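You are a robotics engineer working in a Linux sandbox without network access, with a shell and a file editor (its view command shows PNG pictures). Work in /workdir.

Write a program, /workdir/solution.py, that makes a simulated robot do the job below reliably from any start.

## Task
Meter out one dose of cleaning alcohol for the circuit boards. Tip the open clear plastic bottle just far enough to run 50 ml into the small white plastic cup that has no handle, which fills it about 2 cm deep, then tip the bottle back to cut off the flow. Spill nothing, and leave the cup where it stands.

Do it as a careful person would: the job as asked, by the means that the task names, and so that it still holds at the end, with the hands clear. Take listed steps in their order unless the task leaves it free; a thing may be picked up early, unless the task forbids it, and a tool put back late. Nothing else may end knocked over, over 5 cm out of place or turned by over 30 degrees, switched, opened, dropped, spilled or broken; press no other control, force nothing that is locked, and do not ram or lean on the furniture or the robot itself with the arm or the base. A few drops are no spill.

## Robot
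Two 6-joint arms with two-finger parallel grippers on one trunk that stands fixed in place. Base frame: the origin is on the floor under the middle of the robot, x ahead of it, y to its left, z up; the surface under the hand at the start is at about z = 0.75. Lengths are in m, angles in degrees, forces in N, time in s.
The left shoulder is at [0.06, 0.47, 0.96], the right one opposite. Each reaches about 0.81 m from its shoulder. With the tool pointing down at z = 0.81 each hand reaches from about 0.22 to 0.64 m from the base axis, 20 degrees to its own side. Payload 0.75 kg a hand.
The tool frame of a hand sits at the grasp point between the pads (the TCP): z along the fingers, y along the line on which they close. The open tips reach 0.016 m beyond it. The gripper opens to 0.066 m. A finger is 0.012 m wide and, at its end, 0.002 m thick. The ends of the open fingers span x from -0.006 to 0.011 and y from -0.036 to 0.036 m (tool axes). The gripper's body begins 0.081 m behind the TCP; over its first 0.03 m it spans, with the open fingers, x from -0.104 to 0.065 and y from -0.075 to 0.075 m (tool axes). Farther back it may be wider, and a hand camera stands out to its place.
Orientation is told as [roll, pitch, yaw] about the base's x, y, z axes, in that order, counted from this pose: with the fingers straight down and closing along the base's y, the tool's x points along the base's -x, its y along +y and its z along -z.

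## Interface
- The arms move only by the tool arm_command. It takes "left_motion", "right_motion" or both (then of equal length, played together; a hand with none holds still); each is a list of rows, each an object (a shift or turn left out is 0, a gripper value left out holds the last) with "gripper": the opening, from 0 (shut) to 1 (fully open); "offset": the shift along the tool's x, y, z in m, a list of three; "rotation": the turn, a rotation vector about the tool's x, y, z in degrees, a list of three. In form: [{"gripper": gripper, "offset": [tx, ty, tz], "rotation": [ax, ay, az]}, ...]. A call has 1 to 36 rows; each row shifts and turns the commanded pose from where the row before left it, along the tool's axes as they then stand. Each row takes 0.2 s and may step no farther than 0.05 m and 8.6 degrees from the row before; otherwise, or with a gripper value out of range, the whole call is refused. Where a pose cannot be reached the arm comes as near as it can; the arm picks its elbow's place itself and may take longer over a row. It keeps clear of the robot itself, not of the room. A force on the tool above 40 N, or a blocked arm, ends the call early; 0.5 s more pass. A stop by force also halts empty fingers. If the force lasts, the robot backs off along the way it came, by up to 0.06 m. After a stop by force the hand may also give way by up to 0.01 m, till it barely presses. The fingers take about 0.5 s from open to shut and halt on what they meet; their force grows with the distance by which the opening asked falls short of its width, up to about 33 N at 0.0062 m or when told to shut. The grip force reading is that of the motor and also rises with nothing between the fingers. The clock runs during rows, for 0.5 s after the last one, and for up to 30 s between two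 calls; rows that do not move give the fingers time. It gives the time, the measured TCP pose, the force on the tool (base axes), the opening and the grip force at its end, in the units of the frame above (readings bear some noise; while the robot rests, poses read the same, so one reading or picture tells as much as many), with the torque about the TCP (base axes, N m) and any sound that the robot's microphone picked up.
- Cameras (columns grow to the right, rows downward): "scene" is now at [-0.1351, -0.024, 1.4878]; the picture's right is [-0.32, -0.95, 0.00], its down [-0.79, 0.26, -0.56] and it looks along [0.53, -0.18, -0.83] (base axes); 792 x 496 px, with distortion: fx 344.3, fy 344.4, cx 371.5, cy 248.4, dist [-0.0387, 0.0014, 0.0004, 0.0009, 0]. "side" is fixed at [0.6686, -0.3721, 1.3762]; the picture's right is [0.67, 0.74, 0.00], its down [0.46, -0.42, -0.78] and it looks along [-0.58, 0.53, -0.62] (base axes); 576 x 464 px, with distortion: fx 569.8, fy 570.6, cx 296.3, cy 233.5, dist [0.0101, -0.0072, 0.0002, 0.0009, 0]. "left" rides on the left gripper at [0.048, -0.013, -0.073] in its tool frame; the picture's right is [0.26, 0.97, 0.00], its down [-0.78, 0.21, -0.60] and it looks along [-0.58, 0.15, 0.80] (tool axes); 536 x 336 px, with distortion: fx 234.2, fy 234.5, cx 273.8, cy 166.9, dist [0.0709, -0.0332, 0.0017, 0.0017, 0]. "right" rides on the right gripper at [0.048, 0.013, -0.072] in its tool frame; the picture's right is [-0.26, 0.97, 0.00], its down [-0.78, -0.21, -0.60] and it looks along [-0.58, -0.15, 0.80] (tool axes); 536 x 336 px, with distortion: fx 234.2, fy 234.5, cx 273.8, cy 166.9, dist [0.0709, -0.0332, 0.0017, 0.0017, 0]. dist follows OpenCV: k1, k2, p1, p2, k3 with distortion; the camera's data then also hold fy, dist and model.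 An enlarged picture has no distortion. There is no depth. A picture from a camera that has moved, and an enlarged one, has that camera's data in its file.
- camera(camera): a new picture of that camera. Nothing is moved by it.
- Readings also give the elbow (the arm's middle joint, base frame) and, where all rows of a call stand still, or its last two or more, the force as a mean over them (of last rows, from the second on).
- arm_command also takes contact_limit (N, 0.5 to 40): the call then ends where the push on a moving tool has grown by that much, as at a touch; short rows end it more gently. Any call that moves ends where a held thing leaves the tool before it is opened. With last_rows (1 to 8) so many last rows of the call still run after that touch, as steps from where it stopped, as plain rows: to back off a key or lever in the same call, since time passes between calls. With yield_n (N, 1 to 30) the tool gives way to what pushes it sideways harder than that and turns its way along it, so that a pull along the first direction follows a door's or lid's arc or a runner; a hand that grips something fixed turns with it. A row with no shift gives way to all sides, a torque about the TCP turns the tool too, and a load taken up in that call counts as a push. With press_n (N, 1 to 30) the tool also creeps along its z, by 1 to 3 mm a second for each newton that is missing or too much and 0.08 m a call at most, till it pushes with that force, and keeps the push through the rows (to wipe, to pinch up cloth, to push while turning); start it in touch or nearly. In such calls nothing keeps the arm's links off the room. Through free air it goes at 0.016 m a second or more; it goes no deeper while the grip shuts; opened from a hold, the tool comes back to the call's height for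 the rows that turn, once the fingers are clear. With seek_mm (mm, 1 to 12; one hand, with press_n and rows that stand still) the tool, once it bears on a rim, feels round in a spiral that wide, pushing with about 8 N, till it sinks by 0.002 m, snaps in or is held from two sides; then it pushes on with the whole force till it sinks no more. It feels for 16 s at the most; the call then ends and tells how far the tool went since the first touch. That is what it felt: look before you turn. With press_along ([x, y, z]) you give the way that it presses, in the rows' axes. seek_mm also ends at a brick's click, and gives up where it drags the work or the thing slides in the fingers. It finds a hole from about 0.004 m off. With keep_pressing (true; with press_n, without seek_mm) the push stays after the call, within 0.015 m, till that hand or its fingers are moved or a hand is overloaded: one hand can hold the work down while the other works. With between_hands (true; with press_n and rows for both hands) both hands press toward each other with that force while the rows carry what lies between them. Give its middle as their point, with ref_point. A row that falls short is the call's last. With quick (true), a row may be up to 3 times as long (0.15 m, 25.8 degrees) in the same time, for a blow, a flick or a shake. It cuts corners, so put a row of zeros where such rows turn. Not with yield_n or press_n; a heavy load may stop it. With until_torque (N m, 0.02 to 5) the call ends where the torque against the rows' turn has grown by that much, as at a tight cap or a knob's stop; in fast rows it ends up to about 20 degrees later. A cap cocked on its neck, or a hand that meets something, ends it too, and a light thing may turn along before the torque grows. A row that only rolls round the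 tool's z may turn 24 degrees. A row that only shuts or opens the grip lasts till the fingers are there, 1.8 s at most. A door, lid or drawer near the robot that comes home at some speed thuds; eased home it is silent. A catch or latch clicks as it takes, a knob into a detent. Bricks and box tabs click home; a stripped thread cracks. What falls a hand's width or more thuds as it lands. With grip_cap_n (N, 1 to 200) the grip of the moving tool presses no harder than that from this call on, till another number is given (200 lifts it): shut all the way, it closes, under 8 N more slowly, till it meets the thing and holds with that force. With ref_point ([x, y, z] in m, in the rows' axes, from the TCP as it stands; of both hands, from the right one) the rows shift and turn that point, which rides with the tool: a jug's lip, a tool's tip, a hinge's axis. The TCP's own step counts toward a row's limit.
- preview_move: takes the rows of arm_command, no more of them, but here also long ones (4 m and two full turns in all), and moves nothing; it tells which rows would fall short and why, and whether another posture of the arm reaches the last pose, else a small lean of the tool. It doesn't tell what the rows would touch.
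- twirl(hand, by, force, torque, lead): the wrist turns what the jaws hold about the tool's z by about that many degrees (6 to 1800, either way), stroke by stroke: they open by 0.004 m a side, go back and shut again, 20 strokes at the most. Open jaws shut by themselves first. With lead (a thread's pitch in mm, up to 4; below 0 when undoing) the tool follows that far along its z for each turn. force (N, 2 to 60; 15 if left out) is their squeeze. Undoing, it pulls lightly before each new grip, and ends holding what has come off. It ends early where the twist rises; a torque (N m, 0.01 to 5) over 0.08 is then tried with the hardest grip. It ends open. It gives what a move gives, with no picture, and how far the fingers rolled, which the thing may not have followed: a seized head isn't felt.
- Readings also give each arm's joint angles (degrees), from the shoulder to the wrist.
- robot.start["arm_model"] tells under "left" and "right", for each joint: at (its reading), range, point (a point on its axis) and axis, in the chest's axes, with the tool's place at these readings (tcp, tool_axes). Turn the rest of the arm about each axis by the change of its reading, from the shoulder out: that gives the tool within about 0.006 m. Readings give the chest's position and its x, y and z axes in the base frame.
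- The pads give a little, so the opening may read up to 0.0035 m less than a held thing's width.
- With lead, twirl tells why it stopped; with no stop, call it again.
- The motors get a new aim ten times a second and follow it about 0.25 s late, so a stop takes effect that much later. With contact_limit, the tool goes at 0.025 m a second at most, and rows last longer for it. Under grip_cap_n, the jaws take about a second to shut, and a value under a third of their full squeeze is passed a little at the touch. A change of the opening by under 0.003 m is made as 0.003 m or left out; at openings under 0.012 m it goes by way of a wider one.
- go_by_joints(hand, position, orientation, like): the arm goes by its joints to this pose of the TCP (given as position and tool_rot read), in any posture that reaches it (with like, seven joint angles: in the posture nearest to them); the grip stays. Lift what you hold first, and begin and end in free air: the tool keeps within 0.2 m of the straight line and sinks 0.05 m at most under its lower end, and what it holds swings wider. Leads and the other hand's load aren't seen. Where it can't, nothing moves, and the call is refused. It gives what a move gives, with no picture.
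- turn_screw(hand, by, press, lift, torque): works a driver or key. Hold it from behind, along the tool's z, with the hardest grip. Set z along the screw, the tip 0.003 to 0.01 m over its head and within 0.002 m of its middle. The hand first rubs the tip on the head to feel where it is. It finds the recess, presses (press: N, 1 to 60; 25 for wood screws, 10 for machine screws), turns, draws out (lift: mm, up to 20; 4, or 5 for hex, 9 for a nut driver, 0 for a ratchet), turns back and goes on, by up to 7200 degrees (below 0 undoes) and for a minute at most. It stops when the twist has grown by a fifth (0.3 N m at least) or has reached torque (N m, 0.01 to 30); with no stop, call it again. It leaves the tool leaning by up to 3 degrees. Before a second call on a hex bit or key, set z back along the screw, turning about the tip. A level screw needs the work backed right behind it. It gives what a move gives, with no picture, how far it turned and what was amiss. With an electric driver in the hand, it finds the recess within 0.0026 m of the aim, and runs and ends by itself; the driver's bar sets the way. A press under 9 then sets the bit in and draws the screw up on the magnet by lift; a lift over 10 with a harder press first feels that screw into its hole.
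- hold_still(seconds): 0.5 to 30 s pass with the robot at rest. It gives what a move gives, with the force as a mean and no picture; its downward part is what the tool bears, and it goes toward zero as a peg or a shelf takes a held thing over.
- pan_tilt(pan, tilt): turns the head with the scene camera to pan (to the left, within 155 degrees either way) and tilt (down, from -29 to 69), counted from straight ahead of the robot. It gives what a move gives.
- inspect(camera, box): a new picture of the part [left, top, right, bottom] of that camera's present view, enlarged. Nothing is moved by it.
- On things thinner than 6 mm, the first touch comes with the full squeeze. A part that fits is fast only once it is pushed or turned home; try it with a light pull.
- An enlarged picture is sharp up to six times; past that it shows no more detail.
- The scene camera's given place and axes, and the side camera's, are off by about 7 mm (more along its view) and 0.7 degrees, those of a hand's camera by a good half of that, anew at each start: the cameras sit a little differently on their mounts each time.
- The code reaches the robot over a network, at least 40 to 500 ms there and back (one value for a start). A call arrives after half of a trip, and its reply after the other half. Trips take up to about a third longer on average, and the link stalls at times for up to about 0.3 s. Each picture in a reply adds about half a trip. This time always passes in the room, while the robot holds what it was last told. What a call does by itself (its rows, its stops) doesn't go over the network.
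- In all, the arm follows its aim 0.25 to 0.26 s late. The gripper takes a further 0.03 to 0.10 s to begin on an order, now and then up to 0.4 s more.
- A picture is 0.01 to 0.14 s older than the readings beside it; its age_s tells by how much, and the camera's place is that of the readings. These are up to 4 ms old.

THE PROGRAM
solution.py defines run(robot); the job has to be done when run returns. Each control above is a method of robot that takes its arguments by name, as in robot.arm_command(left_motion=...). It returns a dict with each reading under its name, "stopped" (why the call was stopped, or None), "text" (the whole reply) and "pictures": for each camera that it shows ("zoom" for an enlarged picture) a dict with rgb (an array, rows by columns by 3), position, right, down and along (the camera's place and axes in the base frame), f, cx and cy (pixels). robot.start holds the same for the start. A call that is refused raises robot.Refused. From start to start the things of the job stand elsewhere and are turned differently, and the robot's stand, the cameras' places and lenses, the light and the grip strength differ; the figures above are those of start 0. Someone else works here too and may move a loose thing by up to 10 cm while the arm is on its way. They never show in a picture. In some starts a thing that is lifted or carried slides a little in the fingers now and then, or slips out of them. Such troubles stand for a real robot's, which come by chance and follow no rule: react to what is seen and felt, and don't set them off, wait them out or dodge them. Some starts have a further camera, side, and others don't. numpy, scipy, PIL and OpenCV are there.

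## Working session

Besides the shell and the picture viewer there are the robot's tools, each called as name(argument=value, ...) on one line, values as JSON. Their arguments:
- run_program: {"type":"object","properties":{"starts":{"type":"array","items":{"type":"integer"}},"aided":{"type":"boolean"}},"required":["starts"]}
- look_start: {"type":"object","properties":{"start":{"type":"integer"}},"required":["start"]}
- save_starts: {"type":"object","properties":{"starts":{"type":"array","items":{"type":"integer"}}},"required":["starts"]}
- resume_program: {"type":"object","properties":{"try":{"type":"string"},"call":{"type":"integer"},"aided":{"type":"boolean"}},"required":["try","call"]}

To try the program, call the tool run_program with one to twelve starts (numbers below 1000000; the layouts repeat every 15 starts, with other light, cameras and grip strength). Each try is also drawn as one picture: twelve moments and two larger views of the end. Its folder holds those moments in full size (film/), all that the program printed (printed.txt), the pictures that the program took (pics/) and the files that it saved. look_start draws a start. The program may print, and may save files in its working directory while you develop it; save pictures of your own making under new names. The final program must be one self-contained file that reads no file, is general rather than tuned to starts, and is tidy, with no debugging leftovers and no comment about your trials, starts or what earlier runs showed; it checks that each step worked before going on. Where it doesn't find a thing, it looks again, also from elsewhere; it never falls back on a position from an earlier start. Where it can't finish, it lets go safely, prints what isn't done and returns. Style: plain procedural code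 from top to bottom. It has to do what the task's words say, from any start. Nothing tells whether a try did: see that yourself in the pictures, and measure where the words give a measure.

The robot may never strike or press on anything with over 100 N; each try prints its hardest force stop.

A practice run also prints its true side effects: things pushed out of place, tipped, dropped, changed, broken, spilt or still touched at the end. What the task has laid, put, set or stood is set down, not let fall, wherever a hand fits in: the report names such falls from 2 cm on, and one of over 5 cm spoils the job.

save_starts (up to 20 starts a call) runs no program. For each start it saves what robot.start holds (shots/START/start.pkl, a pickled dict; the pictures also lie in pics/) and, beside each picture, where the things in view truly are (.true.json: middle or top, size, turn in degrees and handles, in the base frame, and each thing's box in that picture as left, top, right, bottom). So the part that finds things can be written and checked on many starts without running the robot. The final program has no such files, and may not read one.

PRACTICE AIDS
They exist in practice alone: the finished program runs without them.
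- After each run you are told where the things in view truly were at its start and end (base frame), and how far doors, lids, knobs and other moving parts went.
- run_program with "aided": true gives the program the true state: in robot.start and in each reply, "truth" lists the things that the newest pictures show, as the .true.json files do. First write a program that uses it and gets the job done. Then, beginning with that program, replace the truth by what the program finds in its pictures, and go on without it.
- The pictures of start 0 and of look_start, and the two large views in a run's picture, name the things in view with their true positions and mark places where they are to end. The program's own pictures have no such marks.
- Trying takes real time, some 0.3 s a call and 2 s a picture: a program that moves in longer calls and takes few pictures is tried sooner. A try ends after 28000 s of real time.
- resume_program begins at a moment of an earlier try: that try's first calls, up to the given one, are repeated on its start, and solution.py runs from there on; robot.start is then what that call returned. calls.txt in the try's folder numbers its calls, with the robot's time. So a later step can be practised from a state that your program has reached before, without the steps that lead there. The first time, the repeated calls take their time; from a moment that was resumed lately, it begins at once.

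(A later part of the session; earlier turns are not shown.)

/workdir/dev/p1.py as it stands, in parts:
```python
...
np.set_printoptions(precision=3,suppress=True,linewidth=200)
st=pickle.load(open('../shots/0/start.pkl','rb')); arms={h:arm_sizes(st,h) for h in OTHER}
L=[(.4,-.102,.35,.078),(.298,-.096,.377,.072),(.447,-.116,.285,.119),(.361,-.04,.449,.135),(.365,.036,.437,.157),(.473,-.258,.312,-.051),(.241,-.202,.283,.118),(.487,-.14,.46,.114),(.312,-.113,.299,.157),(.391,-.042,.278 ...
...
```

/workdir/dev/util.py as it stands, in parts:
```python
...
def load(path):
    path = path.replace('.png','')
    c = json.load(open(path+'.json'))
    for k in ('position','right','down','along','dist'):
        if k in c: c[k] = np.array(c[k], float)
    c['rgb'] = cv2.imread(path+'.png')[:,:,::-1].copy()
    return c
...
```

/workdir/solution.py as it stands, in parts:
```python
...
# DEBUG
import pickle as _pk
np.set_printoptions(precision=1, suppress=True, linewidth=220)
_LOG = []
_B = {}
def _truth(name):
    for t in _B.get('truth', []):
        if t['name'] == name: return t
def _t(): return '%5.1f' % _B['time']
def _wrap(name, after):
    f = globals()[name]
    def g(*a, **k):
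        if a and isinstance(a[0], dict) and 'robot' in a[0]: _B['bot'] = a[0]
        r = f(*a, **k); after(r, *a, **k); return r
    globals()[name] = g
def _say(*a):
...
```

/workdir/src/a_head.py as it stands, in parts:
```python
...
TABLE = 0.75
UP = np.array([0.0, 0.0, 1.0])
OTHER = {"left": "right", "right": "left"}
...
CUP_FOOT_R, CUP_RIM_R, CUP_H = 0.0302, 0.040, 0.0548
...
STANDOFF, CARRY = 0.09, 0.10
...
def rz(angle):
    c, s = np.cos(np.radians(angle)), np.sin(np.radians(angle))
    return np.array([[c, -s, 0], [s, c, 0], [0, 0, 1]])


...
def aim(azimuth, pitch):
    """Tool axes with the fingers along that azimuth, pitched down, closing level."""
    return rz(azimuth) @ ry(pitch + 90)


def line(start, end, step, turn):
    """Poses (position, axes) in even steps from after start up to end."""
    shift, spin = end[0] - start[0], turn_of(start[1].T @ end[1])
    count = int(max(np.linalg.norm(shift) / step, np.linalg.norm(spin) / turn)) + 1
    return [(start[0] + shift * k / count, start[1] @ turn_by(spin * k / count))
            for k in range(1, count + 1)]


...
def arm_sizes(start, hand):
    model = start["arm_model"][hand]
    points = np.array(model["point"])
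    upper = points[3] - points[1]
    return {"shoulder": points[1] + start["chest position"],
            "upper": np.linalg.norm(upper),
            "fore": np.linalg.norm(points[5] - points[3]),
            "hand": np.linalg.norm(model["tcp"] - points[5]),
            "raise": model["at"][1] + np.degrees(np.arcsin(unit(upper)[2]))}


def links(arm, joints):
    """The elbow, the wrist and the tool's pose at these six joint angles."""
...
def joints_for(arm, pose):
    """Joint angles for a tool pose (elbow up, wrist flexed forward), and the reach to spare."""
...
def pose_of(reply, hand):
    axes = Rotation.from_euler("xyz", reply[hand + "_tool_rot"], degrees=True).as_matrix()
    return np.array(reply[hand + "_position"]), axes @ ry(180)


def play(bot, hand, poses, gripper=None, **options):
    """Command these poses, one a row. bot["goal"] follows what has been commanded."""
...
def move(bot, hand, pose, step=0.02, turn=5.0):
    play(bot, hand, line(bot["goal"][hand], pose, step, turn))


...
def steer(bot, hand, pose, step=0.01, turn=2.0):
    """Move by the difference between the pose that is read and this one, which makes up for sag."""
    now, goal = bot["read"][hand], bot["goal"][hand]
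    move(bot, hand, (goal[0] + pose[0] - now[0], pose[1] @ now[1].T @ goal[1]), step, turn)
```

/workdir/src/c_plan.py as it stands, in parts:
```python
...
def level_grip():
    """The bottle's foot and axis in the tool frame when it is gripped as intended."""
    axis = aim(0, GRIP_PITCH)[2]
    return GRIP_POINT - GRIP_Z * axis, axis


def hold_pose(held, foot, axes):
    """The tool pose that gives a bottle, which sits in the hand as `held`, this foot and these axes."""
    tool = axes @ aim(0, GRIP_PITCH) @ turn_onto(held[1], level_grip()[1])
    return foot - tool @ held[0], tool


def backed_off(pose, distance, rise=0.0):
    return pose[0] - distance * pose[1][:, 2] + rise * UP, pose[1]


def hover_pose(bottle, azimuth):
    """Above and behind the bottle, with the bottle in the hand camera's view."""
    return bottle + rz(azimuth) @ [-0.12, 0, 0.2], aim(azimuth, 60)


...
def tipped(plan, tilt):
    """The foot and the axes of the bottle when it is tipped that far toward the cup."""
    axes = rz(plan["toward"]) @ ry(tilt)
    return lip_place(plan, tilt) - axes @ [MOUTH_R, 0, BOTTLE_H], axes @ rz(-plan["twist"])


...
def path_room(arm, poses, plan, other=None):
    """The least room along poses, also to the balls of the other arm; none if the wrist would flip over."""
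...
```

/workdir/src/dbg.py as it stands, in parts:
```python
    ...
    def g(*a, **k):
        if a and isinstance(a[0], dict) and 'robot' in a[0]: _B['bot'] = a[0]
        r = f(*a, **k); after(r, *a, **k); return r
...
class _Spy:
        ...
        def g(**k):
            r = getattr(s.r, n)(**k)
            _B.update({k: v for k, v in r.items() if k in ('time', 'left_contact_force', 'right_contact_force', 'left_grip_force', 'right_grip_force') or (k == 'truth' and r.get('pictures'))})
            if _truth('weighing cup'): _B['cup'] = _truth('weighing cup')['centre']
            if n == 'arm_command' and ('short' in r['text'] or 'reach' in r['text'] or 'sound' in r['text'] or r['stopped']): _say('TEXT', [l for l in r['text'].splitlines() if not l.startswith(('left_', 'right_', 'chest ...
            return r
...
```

View /tmp/m.png

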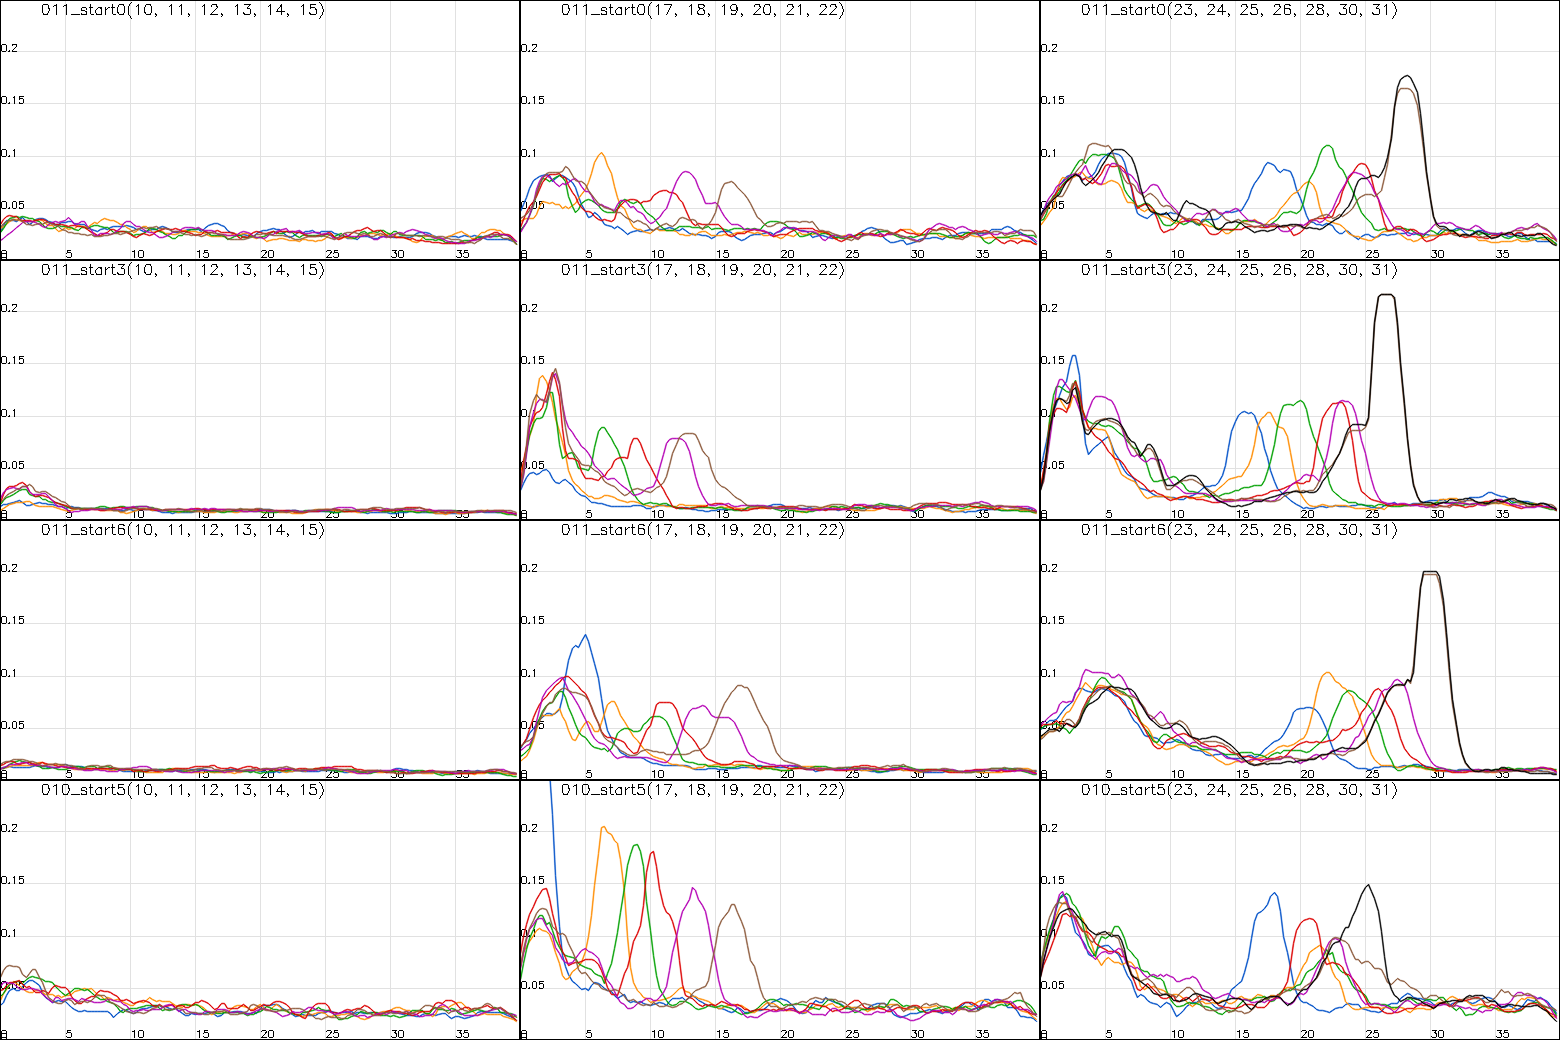

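```bash
cd /workdir; for r in 011_start0 011_start3 011_start6 010_start5; do tail -n 2 runs/$r/calls.txt | cut -c1-200; done
cat > src/y_empty.py <<'E'

def run(robot):
    start = robot.start
    st = robot.hold_still(seconds=0.5)
    bot = {"robot": robot, "mount": {}, "gap": {},
           "read": {hand: pose_of(st, hand) for hand in OTHER},
           "goal": {hand: pose_of(st, hand) for hand in OTHER}}
    r = robot.camera(camera="scene")
    cup = [t for t in r["truth"] if t["name"] == "weighing cup"][0]
    print(cup)
    c = np.array([cup["centre"][0], cup["centre"][1], TABLE])
    hand = "left"
    R = aim(-60, 90)
    rim = c + (CUP_H - 0.010) * UP + 0.036 * R[:, 1]
    play(bot, hand, line(bot["goal"][hand], (rim + 0.08 * UP, R), 0.02, 4), gripper=0.7)
    steer(bot, hand, (rim + 0.04 * UP, R))
    steer(bot, hand, (rim, R))
    play(bot, hand, [bot["goal"][hand]] * 2, gripper=0.0, grip_cap_n=20)
    move(bot, hand, (rim + 0.16 * UP, R), 0.01)
    move(bot, hand, (np.array([0.5, 0.2, 0.98]), aim(-30, -25)), 0.01, 3)
    robot.hold_still(seconds=6)
E
cat src/a_head.py src/y_empty.py > solution.py
```

```text
107 105.1 s arm_command
108 109.7 s arm_command
185 208.8 s arm_command
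186 211.9 s arm_command
105 118.2 s arm_command
106 123.7 s arm_command
104 125.8 s arm_command
105 129.7 s arm_command
```

resume_program(try="011_start0", call=108, aided=true)

```text
start 0: the program ran to its end; ended at 137 s after 10 calls; force stops 0; side effects: weigh cup tipped; spilled 40 ml or g; weigh cup was pushed out of place; weigh cup is still touched; something was spilt; picture: runs/012_start0/film.png
truly, at the start (base frame, m): alcohol bottle middle [0.4, -0.102, 0.819], turned 129.0 degrees; weighing cup middle [0.35, 0.078, 0.778], turned 63.0 degrees; lid middle [0.4, -0.3, 0.758], turned -90.0 degrees; tester bay spring contact middle [0.542, -0.006, 0.772], slid to -0.0 (shut 0.0, open 0.002); rechargeable cell middle [0.567, 0.073, 0.761], turned -106.0 degrees; cell charger middle [0.575, -0.135, 0.764], turned -95.0 degrees; rechargeable cell middle [0.575, 0.127, 0.761], turned -104.0 degrees; rechargeable cell middle [0.574, 0.097, 0.761], turned -100.0 degrees; test button middle [0.577, -0.039, 0.769], slid to -0.0 (shut 0.0, open 0.003); cell tray middle [0.576, 0.112, 0.755], turned -101.0 degrees; rechargeable cell middle [0.587, 0.15, 0.761], turned -97.0 degrees; pliers middle [0.55, 0.275, 0.758], turned -76.0 degrees; cell tester middle [0.582, -0.018, 0.764], turned -81.0 degrees; charger switch middle [0.61, -0.172, 0.774], turned to -0.0 degrees (shut 0.0, open 40.0); steel dish middle [0.582, -0.27, 0.766], turned -90.0 degrees; mug middle [0.66, 0.25, 0.797], turned -50.0 degrees
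truly, at the end (base frame, m): alcohol bottle middle [0.401, -0.105, 0.819], turned 135.0 degrees; weighing cup middle [0.431, 0.126, 0.937], turned 73.0 degrees; rechargeable cell middle [0.575, 0.127, 0.761], turned -104.0 degrees; rechargeable cell middle [0.587, 0.15, 0.761], turned -97.0 degrees; rechargeable cell middle [0.574, 0.097, 0.761], turned -100.0 degrees; rechargeable cell middle [0.567, 0.073, 0.761], turned -106.0 degrees; cell tray middle [0.576, 0.112, 0.755], turned -101.0 degrees; pliers middle [0.55, 0.275, 0.758], turned -76.0 degrees; tester bay spring contact middle [0.542, -0.006, 0.772], slid to -0.0 (shut 0.0, open 0.002); mug middle [0.66, 0.25, 0.797], turned -50.0 degrees; cell tester middle [0.582, -0.018, 0.764], turned -81.0 degrees; lid middle [0.4, -0.3, 0.758], turned -90.0 degrees; keypad double zero key middle [0.544, 0.402, 0.77], slid to -0.0 (shut 0.0, open 0.003); keypad ok key middle [0.563, 0.403, 0.77], slid to -0.0 (shut 0.0, open 0.003); keypad dot key middle [0.544, 0.421, 0.77], slid to -0.0 (shut 0.0, open 0.003); keypad three key middle [0.563, 0.422, 0.77], slid to -0.0 (shut 0.0, open 0.003)
truly, parts that move: tester bay spring contact slides from 0 (shut) to 2 (open) mm: -0 at the start, -0 to -0 on the way, -0 at the end; test button slides from 0 (shut) to 3 (open) mm: -0 at the start, -0 to -0 on the way, -0 at the end; charger switch turns from 0 (shut) to 40 (open) degrees: -0 at the start, -0 to -0 on the way, -0 at the end; keypad double zero key slides from 0 (shut) to 3 (open) mm: -0 at the start, -0 to -0 on the way, -0 at the end; keypad dot key slides from 0 (shut) to 3 (open) mm: -0 at the start, -0 to -0 on the way, -0 at the end; keypad zero key slides from 0 (shut) to 3 (open) mm: -0 at the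 start, -0 to -0 on the way, -0 at the end; keypad ok key slides from 0 (shut) to 3 (open) mm: -0 at the start, -0 to -0 on the way, -0 at the end; keypad three key slides from 0 (shut) to 3 (open) mm: -0 at the start, -0 to -0 on the way, -0 at the end
{'name': 'weighing cup', 'centre': [0.35, 0.078, 0.778], 'size': [0.08, 0.078, 0.056], 'yaw': 63.0, 'tilt': 0, 'foot_top_z': [0.75, 0.806]}
```

View /workdir/runs/012_start0/film.png

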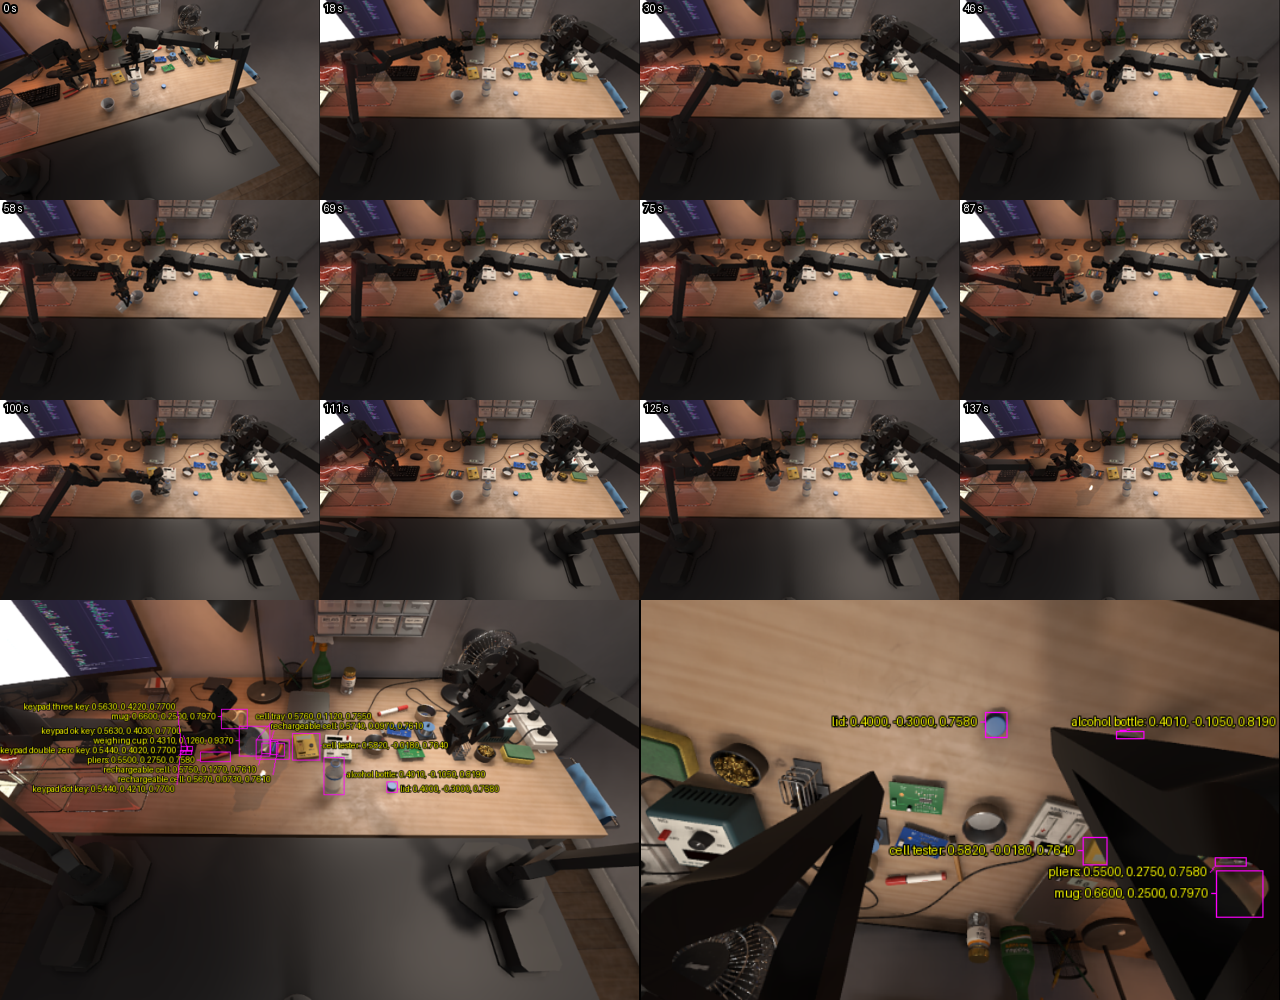

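```bash
cd /workdir; python3 - <<'E'
s=open('src/y_empty.py').read()
s=s.replace('''    move(bot, hand, (np.array([0.5, 0.2, 0.98]), aim(-30, -25)), 0.01, 3)
    robot.hold_still(seconds=6)
''','''    import pickle
    arm = pickle.loads(ARM)
    last = bot["goal"][hand]
    j = joints_for(arm, last)[0]
    poses = []
    for k in np.linspace(0, 1, 70)[1:]:
        pose = links(arm, j + k * (np.array([-35, 15, j[2] + 10, 170, 80, j[5]]) - j))[2]
        poses += line(last, pose, 0.03, 6)
        last = pose
    play(bot, hand, poses)
    print(bot["read"][hand][1][:, 2])
    robot.hold_still(seconds=6)
    print([t for t in robot.camera(camera=hand)["truth"] if t["name"] == "weighing cup"])
''')
import pickle
exec(open('src/a_head.py').read())
st=pickle.load(open('shots/0/start.pkl','rb')); arm=arm_sizes(st,'left')
print(st['arm_model']['left']['range'])
s='ARM = '+repr(pickle.dumps(arm))+'\n'+s
open('src/y_empty.py','w').write(s)
j=joints_for(arm,(np.array([.35,.1,.95]),aim(-60,90)))[0]; print(j)
for k in np.linspace(0,1,6):
    p=links(arm, j + k * (np.array([-35, 15, j[2] + 10, 170, 80, j[5]]) - j))[2]; print(p[0],p[1][:,2])
E
cat src/a_head.py src/y_empty.py > solution.py
```

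```text
[[-175.0, 175.0], [-104.0, 70.0], [0.0, 0.0], [2.0, 178.0], [-175.0, 175.0], [-105.0, 126.0], [-175.0, 175.0]]
[-5.18941155e+01  2.39534496e+01  7.76577840e+01 -5.05023104e-16
  7.83887664e+01  8.10588446e+00]
[0.35 0.1  0.95] [-9.94033850e-18  4.38707217e-18 -1.00000000e+00]
[0.4513229  0.19265751 0.9871128 ] [ 0.42740908  0.34447588 -0.83585755]
[0.52427753 0.26114752 1.0784035 ] [ 0.72235706  0.56456064 -0.39933889]
[0.55332208 0.28689132 1.19408887] [0.80719112 0.56804236 0.16053155]
[0.53827341 0.26523556 1.29593457] [0.68105779 0.33239932 0.65243465]
[0.49252002 0.20869179 1.35033697] [ 0.41096062 -0.07899298  0.90822435]
```

```bash
cd /workdir; sed -i 's/np.array(\[-35, 15, j\[2\] + 10, 170, 80, j\[5\]\])/np.array([-60, 25, j[2] + 25, 125, 80, j[5]])/' src/y_empty.py; cat src/a_head.py src/y_empty.py > solution.py; python3 - <<'E'
import pickle
exec(open('src/a_head.py').read())
st=pickle.load(open('shots/0/start.pkl','rb')); arm=arm_sizes(st,'left')
j=joints_for(arm,(np.array([.35,.1,.95]),aim(-60,90)))[0]; print(j)
for k in np.linspace(0,1,6):
    p=links(arm, j + k * (np.array([-60, 25, j[2] + 25, 125, 80, j[5]]) - j))[2]; print(p[0],p[1][:,2])
E
```

```text
[-5.18941155e+01  2.39534496e+01  7.76577840e+01 -5.05023104e-16
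  7.83887664e+01  8.10588446e+00]
[0.35 0.1  0.95] [-9.94033850e-18  4.38707217e-18 -1.00000000e+00]
[0.39427043 0.15704712 0.94143252] [ 0.29171006  0.30255575 -0.90739476]
[0.43705699 0.19141797 0.96524188] [ 0.58257516  0.47941081 -0.65633181]
[0.46810779 0.19313516 1.00887371] [ 0.8201659   0.48040825 -0.31070211]
[0.47724135 0.16133741 1.05625363] [0.9523614  0.30116653 0.04802594]
[0.45685407 0.10474957 1.09184012] [ 0.93991502 -0.014566    0.34109762]
```

resume_program(try="011_start0", call=108, aided=true)

```text
start 0: the program ran to its end; ended at 147 s after 11 calls; force stops 0; side effects: weigh cup tipped; spilled 69 ml or g; weigh cup was pushed out of place; weigh cup is still touched; something was spilt; picture: runs/013_start0/film.png
truly, at the start (base frame, m): alcohol bottle middle [0.4, -0.102, 0.819], turned 129.0 degrees; weighing cup middle [0.35, 0.078, 0.778], turned 63.0 degrees; lid middle [0.4, -0.3, 0.758], turned -90.0 degrees; tester bay spring contact middle [0.542, -0.006, 0.772], slid to -0.0 (shut 0.0, open 0.002); rechargeable cell middle [0.567, 0.073, 0.761], turned -106.0 degrees; cell charger middle [0.575, -0.135, 0.764], turned -95.0 degrees; rechargeable cell middle [0.575, 0.127, 0.761], turned -104.0 degrees; rechargeable cell middle [0.574, 0.097, 0.761], turned -100.0 degrees; test button middle [0.577, -0.039, 0.769], slid to -0.0 (shut 0.0, open 0.003); cell tray middle [0.576, 0.112, 0.755], turned -101.0 degrees; rechargeable cell middle [0.587, 0.15, 0.761], turned -97.0 degrees; pliers middle [0.55, 0.275, 0.758], turned -76.0 degrees; cell tester middle [0.582, -0.018, 0.764], turned -81.0 degrees; charger switch middle [0.61, -0.172, 0.774], turned to -0.0 degrees (shut 0.0, open 40.0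); steel dish middle [0.582, -0.27, 0.766], turned -90.0 degrees; mug middle [0.66, 0.25, 0.797], turned -50.0 degrees
truly, at the end (base frame, m): alcohol bottle middle [0.401, -0.105, 0.819], turned 135.0 degrees; weighing cup middle [0.5, 0.14, 1.117], turned -124.0 degrees; lid middle [0.4, -0.3, 0.758], turned -90.0 degrees; rechargeable cell middle [0.567, 0.073, 0.761], turned -106.0 degrees; tester bay spring contact middle [0.542, -0.006, 0.772], slid to -0.0 (shut 0.0, open 0.002); rechargeable cell middle [0.574, 0.097, 0.761], turned -100.0 degrees; rechargeable cell middle [0.575, 0.127, 0.761], turned -104.0 degrees; rechargeable cell middle [0.587, 0.15, 0.761], turned -97.0 degrees; cell tray middle [0.576, 0.112, 0.755], turned -101.0 degrees; circuit board middle [0.555, -0.395, 0.762], turned -86.0 degrees; cell tester middle [0.582, -0.018, 0.764], turned -81.0 degrees; mug middle [0.66, 0.25, 0.797], turned -50.0 degrees; pliers middle [0.55, 0.275, 0.758], turned -76.0 degrees; steel dish middle [0.582, -0.27, 0.766], turned -90.0 degrees; cell charger middle [0.575, -0.135, 0.764], turned -95.0 degrees
truly, parts that move: tester bay spring contact slides from 0 (shut) to 2 (open) mm: -0 at the start, -0 to -0 on the way, -0 at the end; test button slides from 0 (shut) to 3 (open) mm: -0 at the start, -0 to -0 on the way, -0 at the end; charger switch turns from 0 (shut) to 40 (open) degrees: -0 at the start, -0 to -0 on the way, -0 at the end; keypad double zero key slides from 0 (shut) to 3 (open) mm: -0 at the start, -0 to -0 on the way, -0 at the end; keypad dot key slides from 0 (shut) to 3 (open) mm: -0 at the start, -0 to -0 on the way, -0 at the end; keypad zero key slides from 0 (shut) to 3 (open) mm: -0 at the start, -0 to -0 on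 the way, -0 at the end; keypad ok key slides from 0 (shut) to 3 (open) mm: -0 at the start, -0 to -0 on the way, -0 at the end; keypad three key slides from 0 (shut) to 3 (open) mm: -0 at the start, -0 to -0 on the way, -0 at the end
{'name': 'weighing cup', 'centre': [0.35, 0.078, 0.778], 'size': [0.08, 0.078, 0.056], 'yaw': 63.0, 'tilt': 0, 'foot_top_z': [0.75, 0.806]}
[0.91687749 0.03043257 0.39800694]
[{'name': 'weighing cup', 'centre': [0.5, 0.14, 1.117], 'size': [0.08, 0.078, 0.056], 'yaw': -124.0, 'tilt': 117, 'foot_top_z': [1.055, 1.179]}]
```

resume_program(try="010_start5", call=105, aided=true)

```text
start 5: the program ran to its end; ended at 169 s after 11 calls; force stops 0; side effects: weigh cup tipped; spilled 61 ml or g; weigh cup was pushed out of place; weigh cup is still touched; something was spilt; picture: runs/014_start5/film.png
truly, at the start (base frame, m): alcohol bottle middle [0.473, -0.258, 0.819], turned -40.0 degrees; weighing cup middle [0.312, -0.051, 0.778], turned -167.0 degrees; rechargeable cell middle [0.567, 0.073, 0.761], turned -106.0 degrees; test button middle [0.577, -0.039, 0.769], slid to -0.0 (shut 0.0, open 0.003); rechargeable cell middle [0.574, 0.097, 0.761], turned -100.0 degrees; cell tester middle [0.582, -0.018, 0.764], turned -81.0 degrees; rechargeable cell middle [0.575, 0.126, 0.761], turned -104.0 degrees; cell tray middle [0.576, 0.111, 0.755], turned -101.0 degrees; rechargeable cell middle [0.587, 0.149, 0.761], turned -97.0 degrees; cell charger middle [0.575, -0.135, 0.764], turned -95.0 degrees; lid middle [0.4, -0.3, 0.758], turned -90.0 degrees; circuit board middle [0.555, -0.395, 0.762], turned -86.0 degrees; charger switch middle [0.61, -0.172, 0.774], turned to -0.0 degrees (shut 0.0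, open 40.0); pliers middle [0.55, 0.275, 0.758], turned -76.0 degrees; steel dish middle [0.582, -0.27, 0.766], turned -90.0 degrees; solder reel middle [0.635, -0.475, 0.773], turned -90.0 degrees
truly, at the end (base frame, m): alcohol bottle middle [0.479, -0.258, 0.819], turned -40.0 degrees; weighing cup middle [0.437, 0.178, 1.436], turned 22.0 degrees; lid middle [0.4, -0.3, 0.758], turned -90.0 degrees; circuit board middle [0.555, -0.395, 0.762], turned -86.0 degrees; steel dish middle [0.582, -0.27, 0.766], turned -90.0 degrees
truly, parts that move: test button slides from 0 (shut) to 3 (open) mm: -0 at the start, -0 to -0 on the way, -0 at the end; charger switch turns from 0 (shut) to 40 (open) degrees: -0 at the start, -0 to -0 on the way, -0 at the end; keypad double zero key slides from 0 (shut) to 3 (open) mm: -0 at the start, -0 to -0 on the way, -0 at the end; keypad dot key slides from 0 (shut) to 3 (open) mm: -0 at the start, -0 to -0 on the way, -0 at the end; keypad zero key slides from 0 (shut) to 3 (open) mm: -0 at the start, -0 to -0 on the way, -0 at the end; keypad ok key slides from 0 (shut) to 3 (open) mm: -0 at the start, -0 to -0 on the way, -0 at the end; keypad three key slides from 0 (shut) to 3 (open) mm: -0 at the start, -0 to -0 on the way, -0 at the end; keypad two key slides from 0 (shut) to 3 (open) mm: -0 at the start, -0 to -0 on the way, -0 at the end
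{'name': 'weighing cup', 'centre': [0.312, -0.051, 0.778], 'size': [0.08, 0.078, 0.056], 'yaw': -166.0, 'tilt': 0, 'foot_top_z': [0.75, 0.806]}
[0.64794038 0.49158119 0.58182575]
[{'name': 'weighing cup', 'centre': [0.437, 0.178, 1.436], 'size': [0.08, 0.078, 0.056], 'yaw': 22.0, 'tilt': 134, 'foot_top_z': [1.381, 1.491]}]
```

```bash
cd /workdir/runs; cut -c1-230 011_start7/log.txt | grep -v "bottle tool" | awk 'NR<26 || NR%4==0 || /TEXT/' | head -48
```

```text
  3.6 lens left [ 3.   2.4 -1.6]
  7.8 lens right [ 0.8 -2.4 -0.8]
  9.5 on_table scene bottle_edges [ 460.6 -138.3  750. ] 0.74
  9.5 on_table scene cup_edges [434.8 113.1 750. ] 0.94
  9.5 found [ 460.6 -138.3  750. ] [434.8 113.1 750. ]
  9.5 plan {'hand': 'left', 'azimuth': -70, 'toward': -45, 'twist': 30}
 18.5 on_table scene cup_edges [434.6 113.1 750. ] 0.91
 29.6 grip z 57.6 [-1.   0.4  2.2] [-0.2 -0.2  0.3] 0.74 gap 0.0532 32.5 ([0.488, -0.141, 0.819], 0)
 33.0 TEXT ["left joints allow a turn about the tool's z of: [110.0, -240.0]", 'stopped in row 10 (left hand): the held thing left the tool; the commanded pose is now the measured one']
 35.3 put [-1.8  0.9 80.3] [-0.1  0.1 -0.3]
 45.2 on_table scene bottle_edges [ 456.4 -163.5  750. ] 0.69
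 45.2 on_table scene cup_edges [434.8 113.1 750. ] 0.94
 45.2 found [ 456.4 -163.5  750. ] [434.8 113.1 750. ]
 45.2 plan {'hand': 'right', 'azimuth': 10, 'toward': -15, 'twist': -45}
 51.9 on_table scene cup_edges [434.7 113.1 750. ] 0.95
 65.3 grip z 58.3 [-0.4 -0.2  0.9] [ 0.2 -0.2 -0.5] 0.74 gap 0.054 32.7 ([0.483, -0.164, 0.819], 0)
 68.3 grip z 58.3 [-0.4 -0.2  0.9] [ 0.2 -0.3 -0.4] 0.74 gap 0.054 33.0 ([0.481, -0.164, 0.907], 2)
 72.7 grip z 60.2 [ 1.  -0.4 -1.9] [-0.  -2.8  0. ] 0.82 gap 0.0532 30.9 ([0.342, 0.128, 0.905], 1)
 78.2 watch turn [-0.1  0.8  0. ] off [19.4 -0.4 -3.3] 0.87
 82.7 lip 0 tilt 40.0 (array([25.9, 13.8, 11.9]), array([-2.4,  1.9,  2. ])) 0.75 fix [0. 0. 0.] [0. 0. 0.] 39 ('ERR', array([0. , 5.8, 0.1]), '38.2')
 85.0 lip 1 tilt 40.0 (array([ 9.5,  5.5, -4.5]), array([-3. ,  2.7,  2.5])) 0.78 fix [22.9  5.3  9.5] [-1.5  1.9  1.6] 38 ('ERR', array([1.3, 4.9, 0.8]), '37.5')
 88.5 lip 2 tilt 58.0 (array([ 0. ,  2. , -4.1]), array([-1.5,  0.2,  2.4])) 0.70 fix [31.4  7.5  5.9] [-3.2  4.6  3.6] 58 ('ERR', array([0.2, 3.4, 0. ]), '57.8')
 91.3 lip 3 tilt 62.0 (array([-2.1, -3.4, -4.1]), array([-0.1,  0.5,  0.2])) 0.58 fix [31.8  9.1  2.6] [-4.4  5.1  5.6] 62 ('ERR', array([1.1, 4.9, 1.3]), '61.5')
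 93.0 lip 4 tilt 66.0 (array([-0.7, -1.6, -2.8]), array([-0.3,  0.5,  0.7])) 0.64 fix [30.4  7.7  0.6] [-4.4  5.1  5.6] 65 ('ERR', array([1.2, 4.4, 0.3]), '65.5')
 94.6 lip 5 tilt 70.0 (array([ 0.6,  0.5, -2.7]), array([-0.4,  0.5,  1. ])) 0.63 fix [30.4  7.7  0.6] [-4.4  5.1  5.6] 70 ('ERR', array([1.2, 5.4, 0.4]), '69.6')
 99.0 TEXT ['right hand out of reach, approached as far as the arm can: row 1 (row 1: joint 2 at its end (1 is at the shoulder); short by 0.003 m and 1.0 degrees)', "right joints allow a turn about the tool's z of: [130.0, -210.0]
100.3 TEXT ['right hand out of reach, approached as far as the arm can: row 2 (row 2: joint 2 at its end (1 is at the shoulder); short by 0.003 m and 1.0 degrees)', "right joints allow a turn about the tool's z of: [130.0, -210.0]
101.3 TEXT ['right hand out of reach, approached as far as the arm can: row 1 (row 1: joint 2 at its end (1 is at the shoulder); short by 0.003 m and 1.0 degrees)', "right joints allow a turn about the tool's z of: [130.0, -210.0]
102.4 TEXT ['right hand out of reach, approached as far as the arm can: row 1 (row 1: joint 2 at its end (1 is at the shoulder); short by 0.005 m and 1.0 degrees)', "right joints allow a turn about the tool's z of: [130.0, -210.0]
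103.5 lip 12 tilt 83.0 (array([2.9, 7.2, 1. ]), array([-0.2,  4.4,  1.9])) 0.46 fix [37.2 18.5 -6.6] [-4.4  5.1  5.6] 76 ('ERR', array([-0.1,  3.5,  3. ]), '78.6')
104.7 TEXT ['right hand out of reach, approached as far as the arm can: row 1 (row 1: joint 2 at its end (1 is at the shoulder); short by 0.005 m and 1.0 degrees)', "right joints allow a turn about the tool's z of: [130.0, -210.0]
106.9 lip 15 tilt 86.0 None 0.42 fix [39.5 21.6 -6.1] [-4.4  5.1  5.6] 78 None
111.3 lip 19 tilt 90.0 None 0.36 fix [39.5 21.6 -6.1] [-4.4  5.1  5.6] 81 None
115.6 lip 23 tilt 94.0 None 0.38 fix [39.5 21.6 -6.1] [-4.4  5.1  5.6] 84 None
118.9 TEXT ['right hand out of reach, approached as far as the arm can: row 1 (row 1: joint 2 at its end (1 is at the shoulder); short by 0.005 m and 1.0 degrees)', "right joints allow a turn about the tool's z of: [130.0, -210.0]
118.9 lip 26 tilt 97.0 None 0.30 fix [ 43.6  27.2 -10.7] [-4.4  5.1  5.6] 85 None
121.1 TEXT ["right joints allow a turn about the tool's z of: [130.0, -210.0]", 'stops so far: 1, the hardest at 40 N', 'stopped in row 3 (right hand): the force on the tool passed its limit at 40 N (the readings are from after th
121.9 TEXT ['right hand out of reach, approached as far as the arm can: row 1 (row 1: joint 2 at its end (1 is at the shoulder); short by 0.041 m and 4.0 degrees)', "right joints allow a turn about the tool's z of: [130.0, -210.0]
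134.7 TEXT ["right joints allow a turn about the tool's z of: [90.0, -260.0]", 'stops so far: 2, the hardest at 42 N', 'stopped in row 34 (right hand): the force on the tool passed its limit at 42 N (the readings are from after th
```

```bash
cd /workdir/dev; cat > p2.py <<'E'
exec(open('p1.py').read().split("if __name__")[0])
print(arms)
def reach_room(arm,pose):
    w=pose[0]-pose[1][:,2]*arm['hand']-arm['shoulder']; e=np.radians(arm['raise']-70)
    return arm['fore']-np.hypot(np.hypot(w[0],w[1])-arm['upper']*np.cos(e),w[2]-arm['upper']*np.sin(e)) if w[2]<np.hypot(w[0],w[1])*np.tan(e) else arm['fore']+arm['upper']-np.linalg.norm(w)
for i in (7,10,6,12,14):
  l=L[i]; places=dict(bottle=np.r_[l[:2],.75],cup=np.r_[l[2:],.75]); print('layout',i,l)
  for h in OTHER:
    arm=arms[h]; g=[]
    for az in range(-170,180,10):
        grip=hold_pose(level_grip(),places['bottle'],rz(az)); hover=hover_pose(places['bottle'],az)
        rr=reach_room(arm,grip)
        if rr>0: g.append((round(rr,3),az,round(path_room(arm,[backed_off(grip,STANDOFF),grip,backed_off(grip,0,CARRY)],places),3),round(path_room(arm,[hover]+line(hover,backed_off(grip,STANDOFF),.04,10),places),3)))
    print(' ',h,'grasp',[tuple(map(float,x)) for x in sorted(g,key=lambda x:-min(x[0],x[2]))[:6]])
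    o=[]
    for tw in range(-120,121,15):
        best=(-1,)
        for to in range(-180,180,15):
            p=dict(places,toward=to,twist=tw); poses=[hold_pose(level_grip(),*tipped(p,t)) for t in range(0,101,20)]
            rr=min(reach_room(arm,q) for q in poses)
            if rr>0:
                r=path_room(arm,poses,p); best=max(best,(round(min(r,rr),3),to,round(rr,3)))
        if best[0]>0: o.append((tw,)+tuple(map(float,best)))
    print(' ',h,'pour',o)
E
python3 p2.py
```

```text
{'left': {'shoulder': array([0.06, 0.47, 0.96]), 'upper': np.float64(0.3058955050339903), 'fore': np.float64(0.29994069413802454), 'hand': np.float64(0.1998210449377142), 'raise': np.float64(78.76292260338288)}, 'right': {'shoulder': array([ 0.06, -0.47,  0.96]), 'upper': np.float64(0.30590954545420773), 'fore': np.float64(0.2999964999795831), 'hand': np.float64(0.19971204270148557), 'raise': np.float64(78.77358135130959)}}
layout 7 (0.487, -0.14, 0.46, 0.114)
  left grasp [(0.009, -70.0, 0.003, 0.028), (0.009, -40.0, 0.003, 0.028), (0.016, -60.0, -1.0, -1.0), (0.016, -50.0, -1.0, -1.0)]
  left pour [(-75, 0.015, -60.0, 0.059), (-60, 0.02, -45.0, 0.031), (-45, 0.027, -45.0, 0.039), (-30, 0.035, -45.0, 0.042), (-15, 0.042, -120.0, 0.097), (0, 0.048, 30.0, 0.057), (15, 0.043, 45.0, 0.058), (30, 0.035, 45.0, 0.105), (45, 0.027, -15.0, 0.09), (60, 0.02, 0.0, 0.128), (75, 0.015, 15.0, 0.144)]
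  right grasp [(0.072, -30.0, 0.026, 0.048), (0.099, -20.0, 0.026, 0.064), (0.123, -10.0, 0.026, 0.064), (0.143, 0.0, 0.026, 0.064), (0.158, 10.0, 0.026, 0.047), (0.164, 60.0, 0.026, 0.034)]
  right pour [(-60, 0.016, -30.0, 0.038), (-45, 0.002, -15.0, 0.005), (45, 0.012, 135.0, 0.014), (60, 0.015, 135.0, 0.035)]
layout 10 (0.47, -0.149, 0.487, 0.184)
  left grasp [(0.013, -70.0, 0.005, 0.023), (0.01, -40.0, 0.003, 0.032), (0.017, -50.0, 0.001, 0.001), (0.0, -80.0, -0.005, 0.029), (0.018, -60.0, -1.0, -1.0)]
  left pour [(-75, 0.015, -45.0, 0.057), (-60, 0.02, -45.0, 0.071), (-45, 0.027, -45.0, 0.076), (-30, 0.035, -45.0, 0.075), (-15, 0.043, -75.0, 0.097), (0, 0.048, 45.0, 0.066), (15, 0.043, 45.0, 0.113), (30, 0.035, 60.0, 0.091), (45, 0.027, -15.0, 0.093), (60, 0.02, 0.0, 0.128), (75, 0.015, 15.0, 0.144)]
  right grasp [(0.059, -40.0, 0.026, 0.035), (0.086, -30.0, 0.026, 0.054), (0.112, -20.0, 0.026, 0.064), (0.135, -10.0, 0.026, 0.064), (0.154, 0.0, 0.026, 0.063), (0.168, 10.0, 0.026, 0.042)]
  right pour []
layout 6 (0.241, -0.202, 0.283, 0.118)
  left grasp [(0.022, -110.0, 0.009, 0.045), (0.04, -100.0, -0.0, 0.032), (0.053, -90.0, -0.008, 0.02), (0.06, -80.0, -0.015, -1.0), (0.06, -70.0, -0.019, -1.0), (0.053, -60.0, -0.019, 0.002)]
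  left pour [(-45, 0.007, 15.0, 0.053), (-30, 0.018, -135.0, 0.245), (-15, 0.038, -120.0, 0.213), (0, 0.032, -105.0, 0.167), (15, 0.034, -90.0, 0.138), (30, 0.035, -75.0, 0.13), (45, 0.027, -60.0, 0.14), (60, 0.02, -45.0, 0.157), (75, 0.012, -45.0, 0.133)]
  right grasp [(0.184, 130.0, 0.019, 0.039), (0.186, 120.0, 0.015, 0.04), (0.174, 140.0, 0.014, 0.036), (0.179, 110.0, 0.009, 0.03), (0.16, 150.0, 0.006, 0.034), (0.144, 160.0, 0.004, 0.026)]
  right pour [(-75, 0.011, 30.0, 0.036), (-60, 0.016, 30.0, 0.038), (-30, 0.009, 15.0, 0.03), (15, 0.001, 150.0, 0.003), (30, 0.023, 120.0, 0.025), (45, 0.012, 135.0, 0.076), (75, 0.009, 120.0, 0.063)]
layout 12 (0.438, -0.015, 0.446, 0.172)
  left grasp [(0.118, -70.0, 0.026, 0.028), (0.113, -30.0, 0.026, 0.048), (0.097, -20.0, 0.026, 0.064), (0.077, -10.0, 0.026, 0.056), (0.052, 0.0, 0.026, 0.05), (0.123, -40.0, 0.025, 0.018)]
  left pour [(-75, 0.015, -45.0, 0.069), (-60, 0.02, -45.0, 0.084), (-45, 0.027, -30.0, 0.062), (-30, 0.035, -30.0, 0.073), (-15, 0.043, 30.0, 0.061), (0, 0.048, 45.0, 0.071), (15, 0.043, 45.0, 0.117), (30, 0.035, 45.0, 0.164), (45, 0.027, -15.0, 0.127), (60, 0.02, 0.0, 0.159), (75, 0.015, 15.0, 0.164)]
  right grasp [(0.049, -10.0, 0.026, 0.043), (0.076, 0.0, 0.026, 0.053), (0.099, 10.0, 0.026, 0.056), (0.119, 20.0, 0.026, 0.064), (0.133, 30.0, 0.026, 0.043), (0.133, 70.0, 0.026, 0.032)]
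  right pour []
layout 14 (0.293, -0.142, 0.459, 0.107)
  left grasp [(0.066, -100.0, 0.026, 0.064), (0.082, -90.0, 0.026, 0.046), (0.045, -110.0, 0.025, 0.055), (0.092, -80.0, 0.02, 0.016), (0.02, -120.0, 0.01, 0.034), (0.093, -60.0, 0.008, -1.0)]
  left pour [(-75, 0.015, -60.0, 0.054), (-60, 0.02, -60.0, 0.065), (-45, 0.027, -60.0, 0.067), (-30, 0.035, -105.0, 0.13), (-15, 0.041, -90.0, 0.078), (0, 0.048, 30.0, 0.054), (15, 0.043, 30.0, 0.099), (30, 0.035, 45.0, 0.099), (45, 0.027, -15.0, 0.088), (60, 0.02, 0.0, 0.126), (75, 0.015, 15.0, 0.142)]
  right grasp [(0.181, 110.0, 0.026, 0.032), (0.169, 120.0, 0.026, 0.063), (0.151, 130.0, 0.026, 0.064), (0.13, 140.0, 0.026, 0.063), (0.107, 150.0, 0.026, 0.049), (0.085, 160.0, 0.026, 0.033)]
  right pour [(-75, 0.002, 0.0, 0.009), (-60, 0.013, -30.0, 0.045), (-45, 0.009, -15.0, 0.011), (45, 0.012, 135.0, 0.021), (60, 0.003, 135.0, 0.042)]
```

```bash
cd /workdir/runs; grep -v "bottle tool\|^.....* lip" 011_start3/log.txt | cut -c1-170; ls 011_start3/pics | grep -v json | tr '\n' ' '; cat ../dev/h1.py ../dev/mont.py
```

```text
  3.0 lens left [-7.4  1.   1.8]
  8.2 lens right [ 4.   2.  -5.6]
 10.2 on_table scene bottle_edges [354.8 -27.  750. ] 0.75
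 10.2 on_table scene cup_edges [444.8 150.3 750. ] 0.95
 10.2 found [354.8 -27.  750. ] [444.8 150.3 750. ]
 10.2 plan {'hand': 'left', 'azimuth': -80, 'toward': -45, 'twist': 30}
 17.0 on_table scene cup_edges [444.4 150.5 750. ] 0.60
 30.8 grip z 57.6 [-0.8  1.1  1.8] [-0.  0.  0.] 0.77 gap 0.0539 25.3 ([0.363, -0.04, 0.819], 0)
 33.9 grip z 57.6 [-0.8  1.   1.7] [-0.  -0.6  0.1] 0.77 gap 0.0539 24.3 ([0.356, -0.038, 0.906], 3)
 42.8 grip z 57.7 [-0.8  1.1  1.6] [-0.  -0.5  0.1] 0.74 gap 0.0539 24.9 ([0.36, -0.038, 0.923], 1)
 49.2 put [ 0.6 -3.2  0.1] [ 2.4 -0.2  5.6]
 56.9 on_table scene bottle_edges [357.8 -30.9 750. ] 0.77
 56.9 on_table scene cup_edges [444.8 150.3 750. ] 0.93
 56.9 found [357.8 -30.9 750. ] [444.8 150.3 750. ]
 56.9 plan {'hand': 'left', 'azimuth': -80, 'toward': -45, 'twist': 30}
 63.3 on_table scene cup_edges [444.2 150.4 750. ] 0.56
 79.2 grip z 57.4 [-0.7  1.   1.5] [-0.2  0.   0.4] 0.74 gap 0.0539 24.2 ([0.365, -0.044, 0.819], 0)
 82.3 grip z 57.4 [-0.7  1.   1.4] [-0.2 -0.2  0.4] 0.74 gap 0.0539 25.1 ([0.358, -0.042, 0.906], 2)
 91.3 grip z 57.3 [-0.8  1.   1.7] [-0.2 -0.3  0.4] 0.77 gap 0.0539 24.8 ([0.364, -0.04, 0.92], 1)
 98.0 put [-0.4 -3.6 -1.1] [1.7 1.2 3.3]
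105.8 on_table scene bottle_edges [360.2 -34.3 750. ] 0.72
105.8 on_table scene cup_edges [444.8 150.3 750. ] 0.98
105.8 found [360.2 -34.3 750. ] [444.8 150.3 750. ]
105.8 plan {'hand': 'left', 'azimuth': -80, 'toward': -45, 'twist': 30}
112.5 on_table scene cup_edges [444.6 150.5 750. ] 0.69
128.2 grip z 58.4 [-0.8  1.   1.7] [-0.3 -0.   0.6] 0.81 gap 0.0541 25.3 ([0.367, -0.047, 0.819], 0)
131.3 grip z 58.4 [-0.8  1.   1.6] [-0.3 -0.7  0.7] 0.77 gap 0.0541 25.3 ([0.358, -0.044, 0.902], 3)
135.2 grip z 52.8 [-6.1  0.9 10.5] [ 0.1 -5.  -0.2] 0.50 gap 0.0541 25.1 ([0.393, 0.222, 0.922], 5)
140.0 watch turn [-0.7 -1.5  0. ] off [  5.1 -10.4  -4.3] 0.98
198.7 grip z 58.5 [-0.8  1.   1.7] [-0.2 -0.5  0.5] 0.83 gap 0.0538 24.2 ([0.362, -0.034, 0.914], 5)
205.0 put [-0.9 -1.3 -1.4] [3.1 2.5 2.6]
000_left.png 000_right.png 000_scene.png 000_side.png 002_left.png 005_right.png 007_scene.png 008_zoom.png 009_zoom.png 012_scene.png 013_zoom.png 014_left.png 016_left.png 018_left.png 021_left.png 023_left.png 025_left.png 027_left.png 030_left.png 032_left.png 035_left.png 036_left.png 040_left.png 050_scene.png 051_zoom.png 052_zoom.png 055_scene.png 056_zoom.png 057_left.png 059_left.png 061_left.png 064_left.png 066_left.png 068_left.png 070_left.png 073_left.png 075_left.png 077_left.png 080_left.png 082_left.png 083_left.png 087_left.png 097_scene.png 098_zoom.png 099_zoom.png 102_scene.png 103_zoom.png 104_left.png 106_left.png 108_left.png 111_left.png 113_left.png 115_left.png 117_left.png 119_left.png 122_left.png 124_left.png 126_left.png 129_left.png 131_right.png 132_zoom.png 135_zoom.png 137_zoom.png 140_zoom.png 144_zoom.png 146_zoom.png 148_zoom.png 150_zoom.png 152_zoom.png 154_zoom.png 157_zoom.png 159_zoom.png 161_zoom.png 163_zoom.png 165_zoom.png 167_zoom.png 169_zoom.png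 171_zoom.png 174_zoom.png 176_zoom.png 178_zoom.png 180_zoom.png 182_zoom.png 184_zoom.png 186_zoom.png 188_zoom.png 191_zoom.png 193_zoom.png 194_zoom.png 195_zoom.png 196_zoom.png 198_zoom.png 199_zoom.png 202_zoom.png 205_left.png exec(open("env.py").read())
st=pickle.load(open('../shots/0/start.pkl','rb')); c0=st['pictures']['right']; p,R=pose_of(st,'right')
tool=dict(zip(('right','down','along'),(R.T@camera_axes(c0)).T),position=(c0['position']-p)@R+np.array([2.4,1.6,-1.6])/1000)
ims=[]
for f in sorted(glob.glob('../runs/005_start0/pics/*right.png'))[2:]+[f'../runs/008_start0/pics/{k}_right.png' for k in ('027','030','032','033','039')]+sorted(glob.glob('../runs/008_start0/pics/*right.png'))[-2:]:
    c=dict(load(f),**tool); foot,axis=level_grip(); f2,a,s=locate(c,bottle_edges,foot,axis,0.03,0.015,10.0)
    print(f[8:],'grip z %.1f'%(-f2@a*1000),(f2-a*(f2@a))*1000,turn_of(turn_onto(axis,a)),round(s,2)); im=show(c,bottle_edges,f2,a); cv2.putText(im,f[8:],(5,14),0,.5,(0,255,255)); ims.append(im)
tile(ims,4,'/tmp/m.png')
import sys, glob, numpy as np, cv2
# usage: mont.py out cols width gain files...
out, cols, w, gain = sys.argv[1], int(sys.argv[2]), int(sys.argv[3]), float(sys.argv[4])
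ims=[]
for f in sys.argv[5:]:
    im=cv2.imread(f).astype(np.float32)
    g = gain if gain>0 else 235/np.percentile(im,99)
    im=np.clip(im*g,0,255).astype(np.uint8)
    im=cv2.resize(im,(w,int(round(im.shape[0]*w/im.shape[1]))),interpolation=cv2.INTER_AREA if w<im.shape[1] else cv2.INTER_CUBIC)
    p=f.split('/'); cv2.putText(im,(p[-3][:14]+' ' if len(p)>2 else '')+p[-1][:-4],(3,13),0,0.42,(0,255,255),1)
    ims.append(im)
H=max(i.shape[0] for i in ims); rows=(len(ims)+cols-1)//cols
M=np.zeros((rows*H,cols*w,3),np.uint8)
for k,im in enumerate(ims): M[(k//cols)*H:(k//cols)*H+im.shape[0],(k%cols)*w:(k%cols+1)*w]=im
cv2.imwrite(out,M)
```

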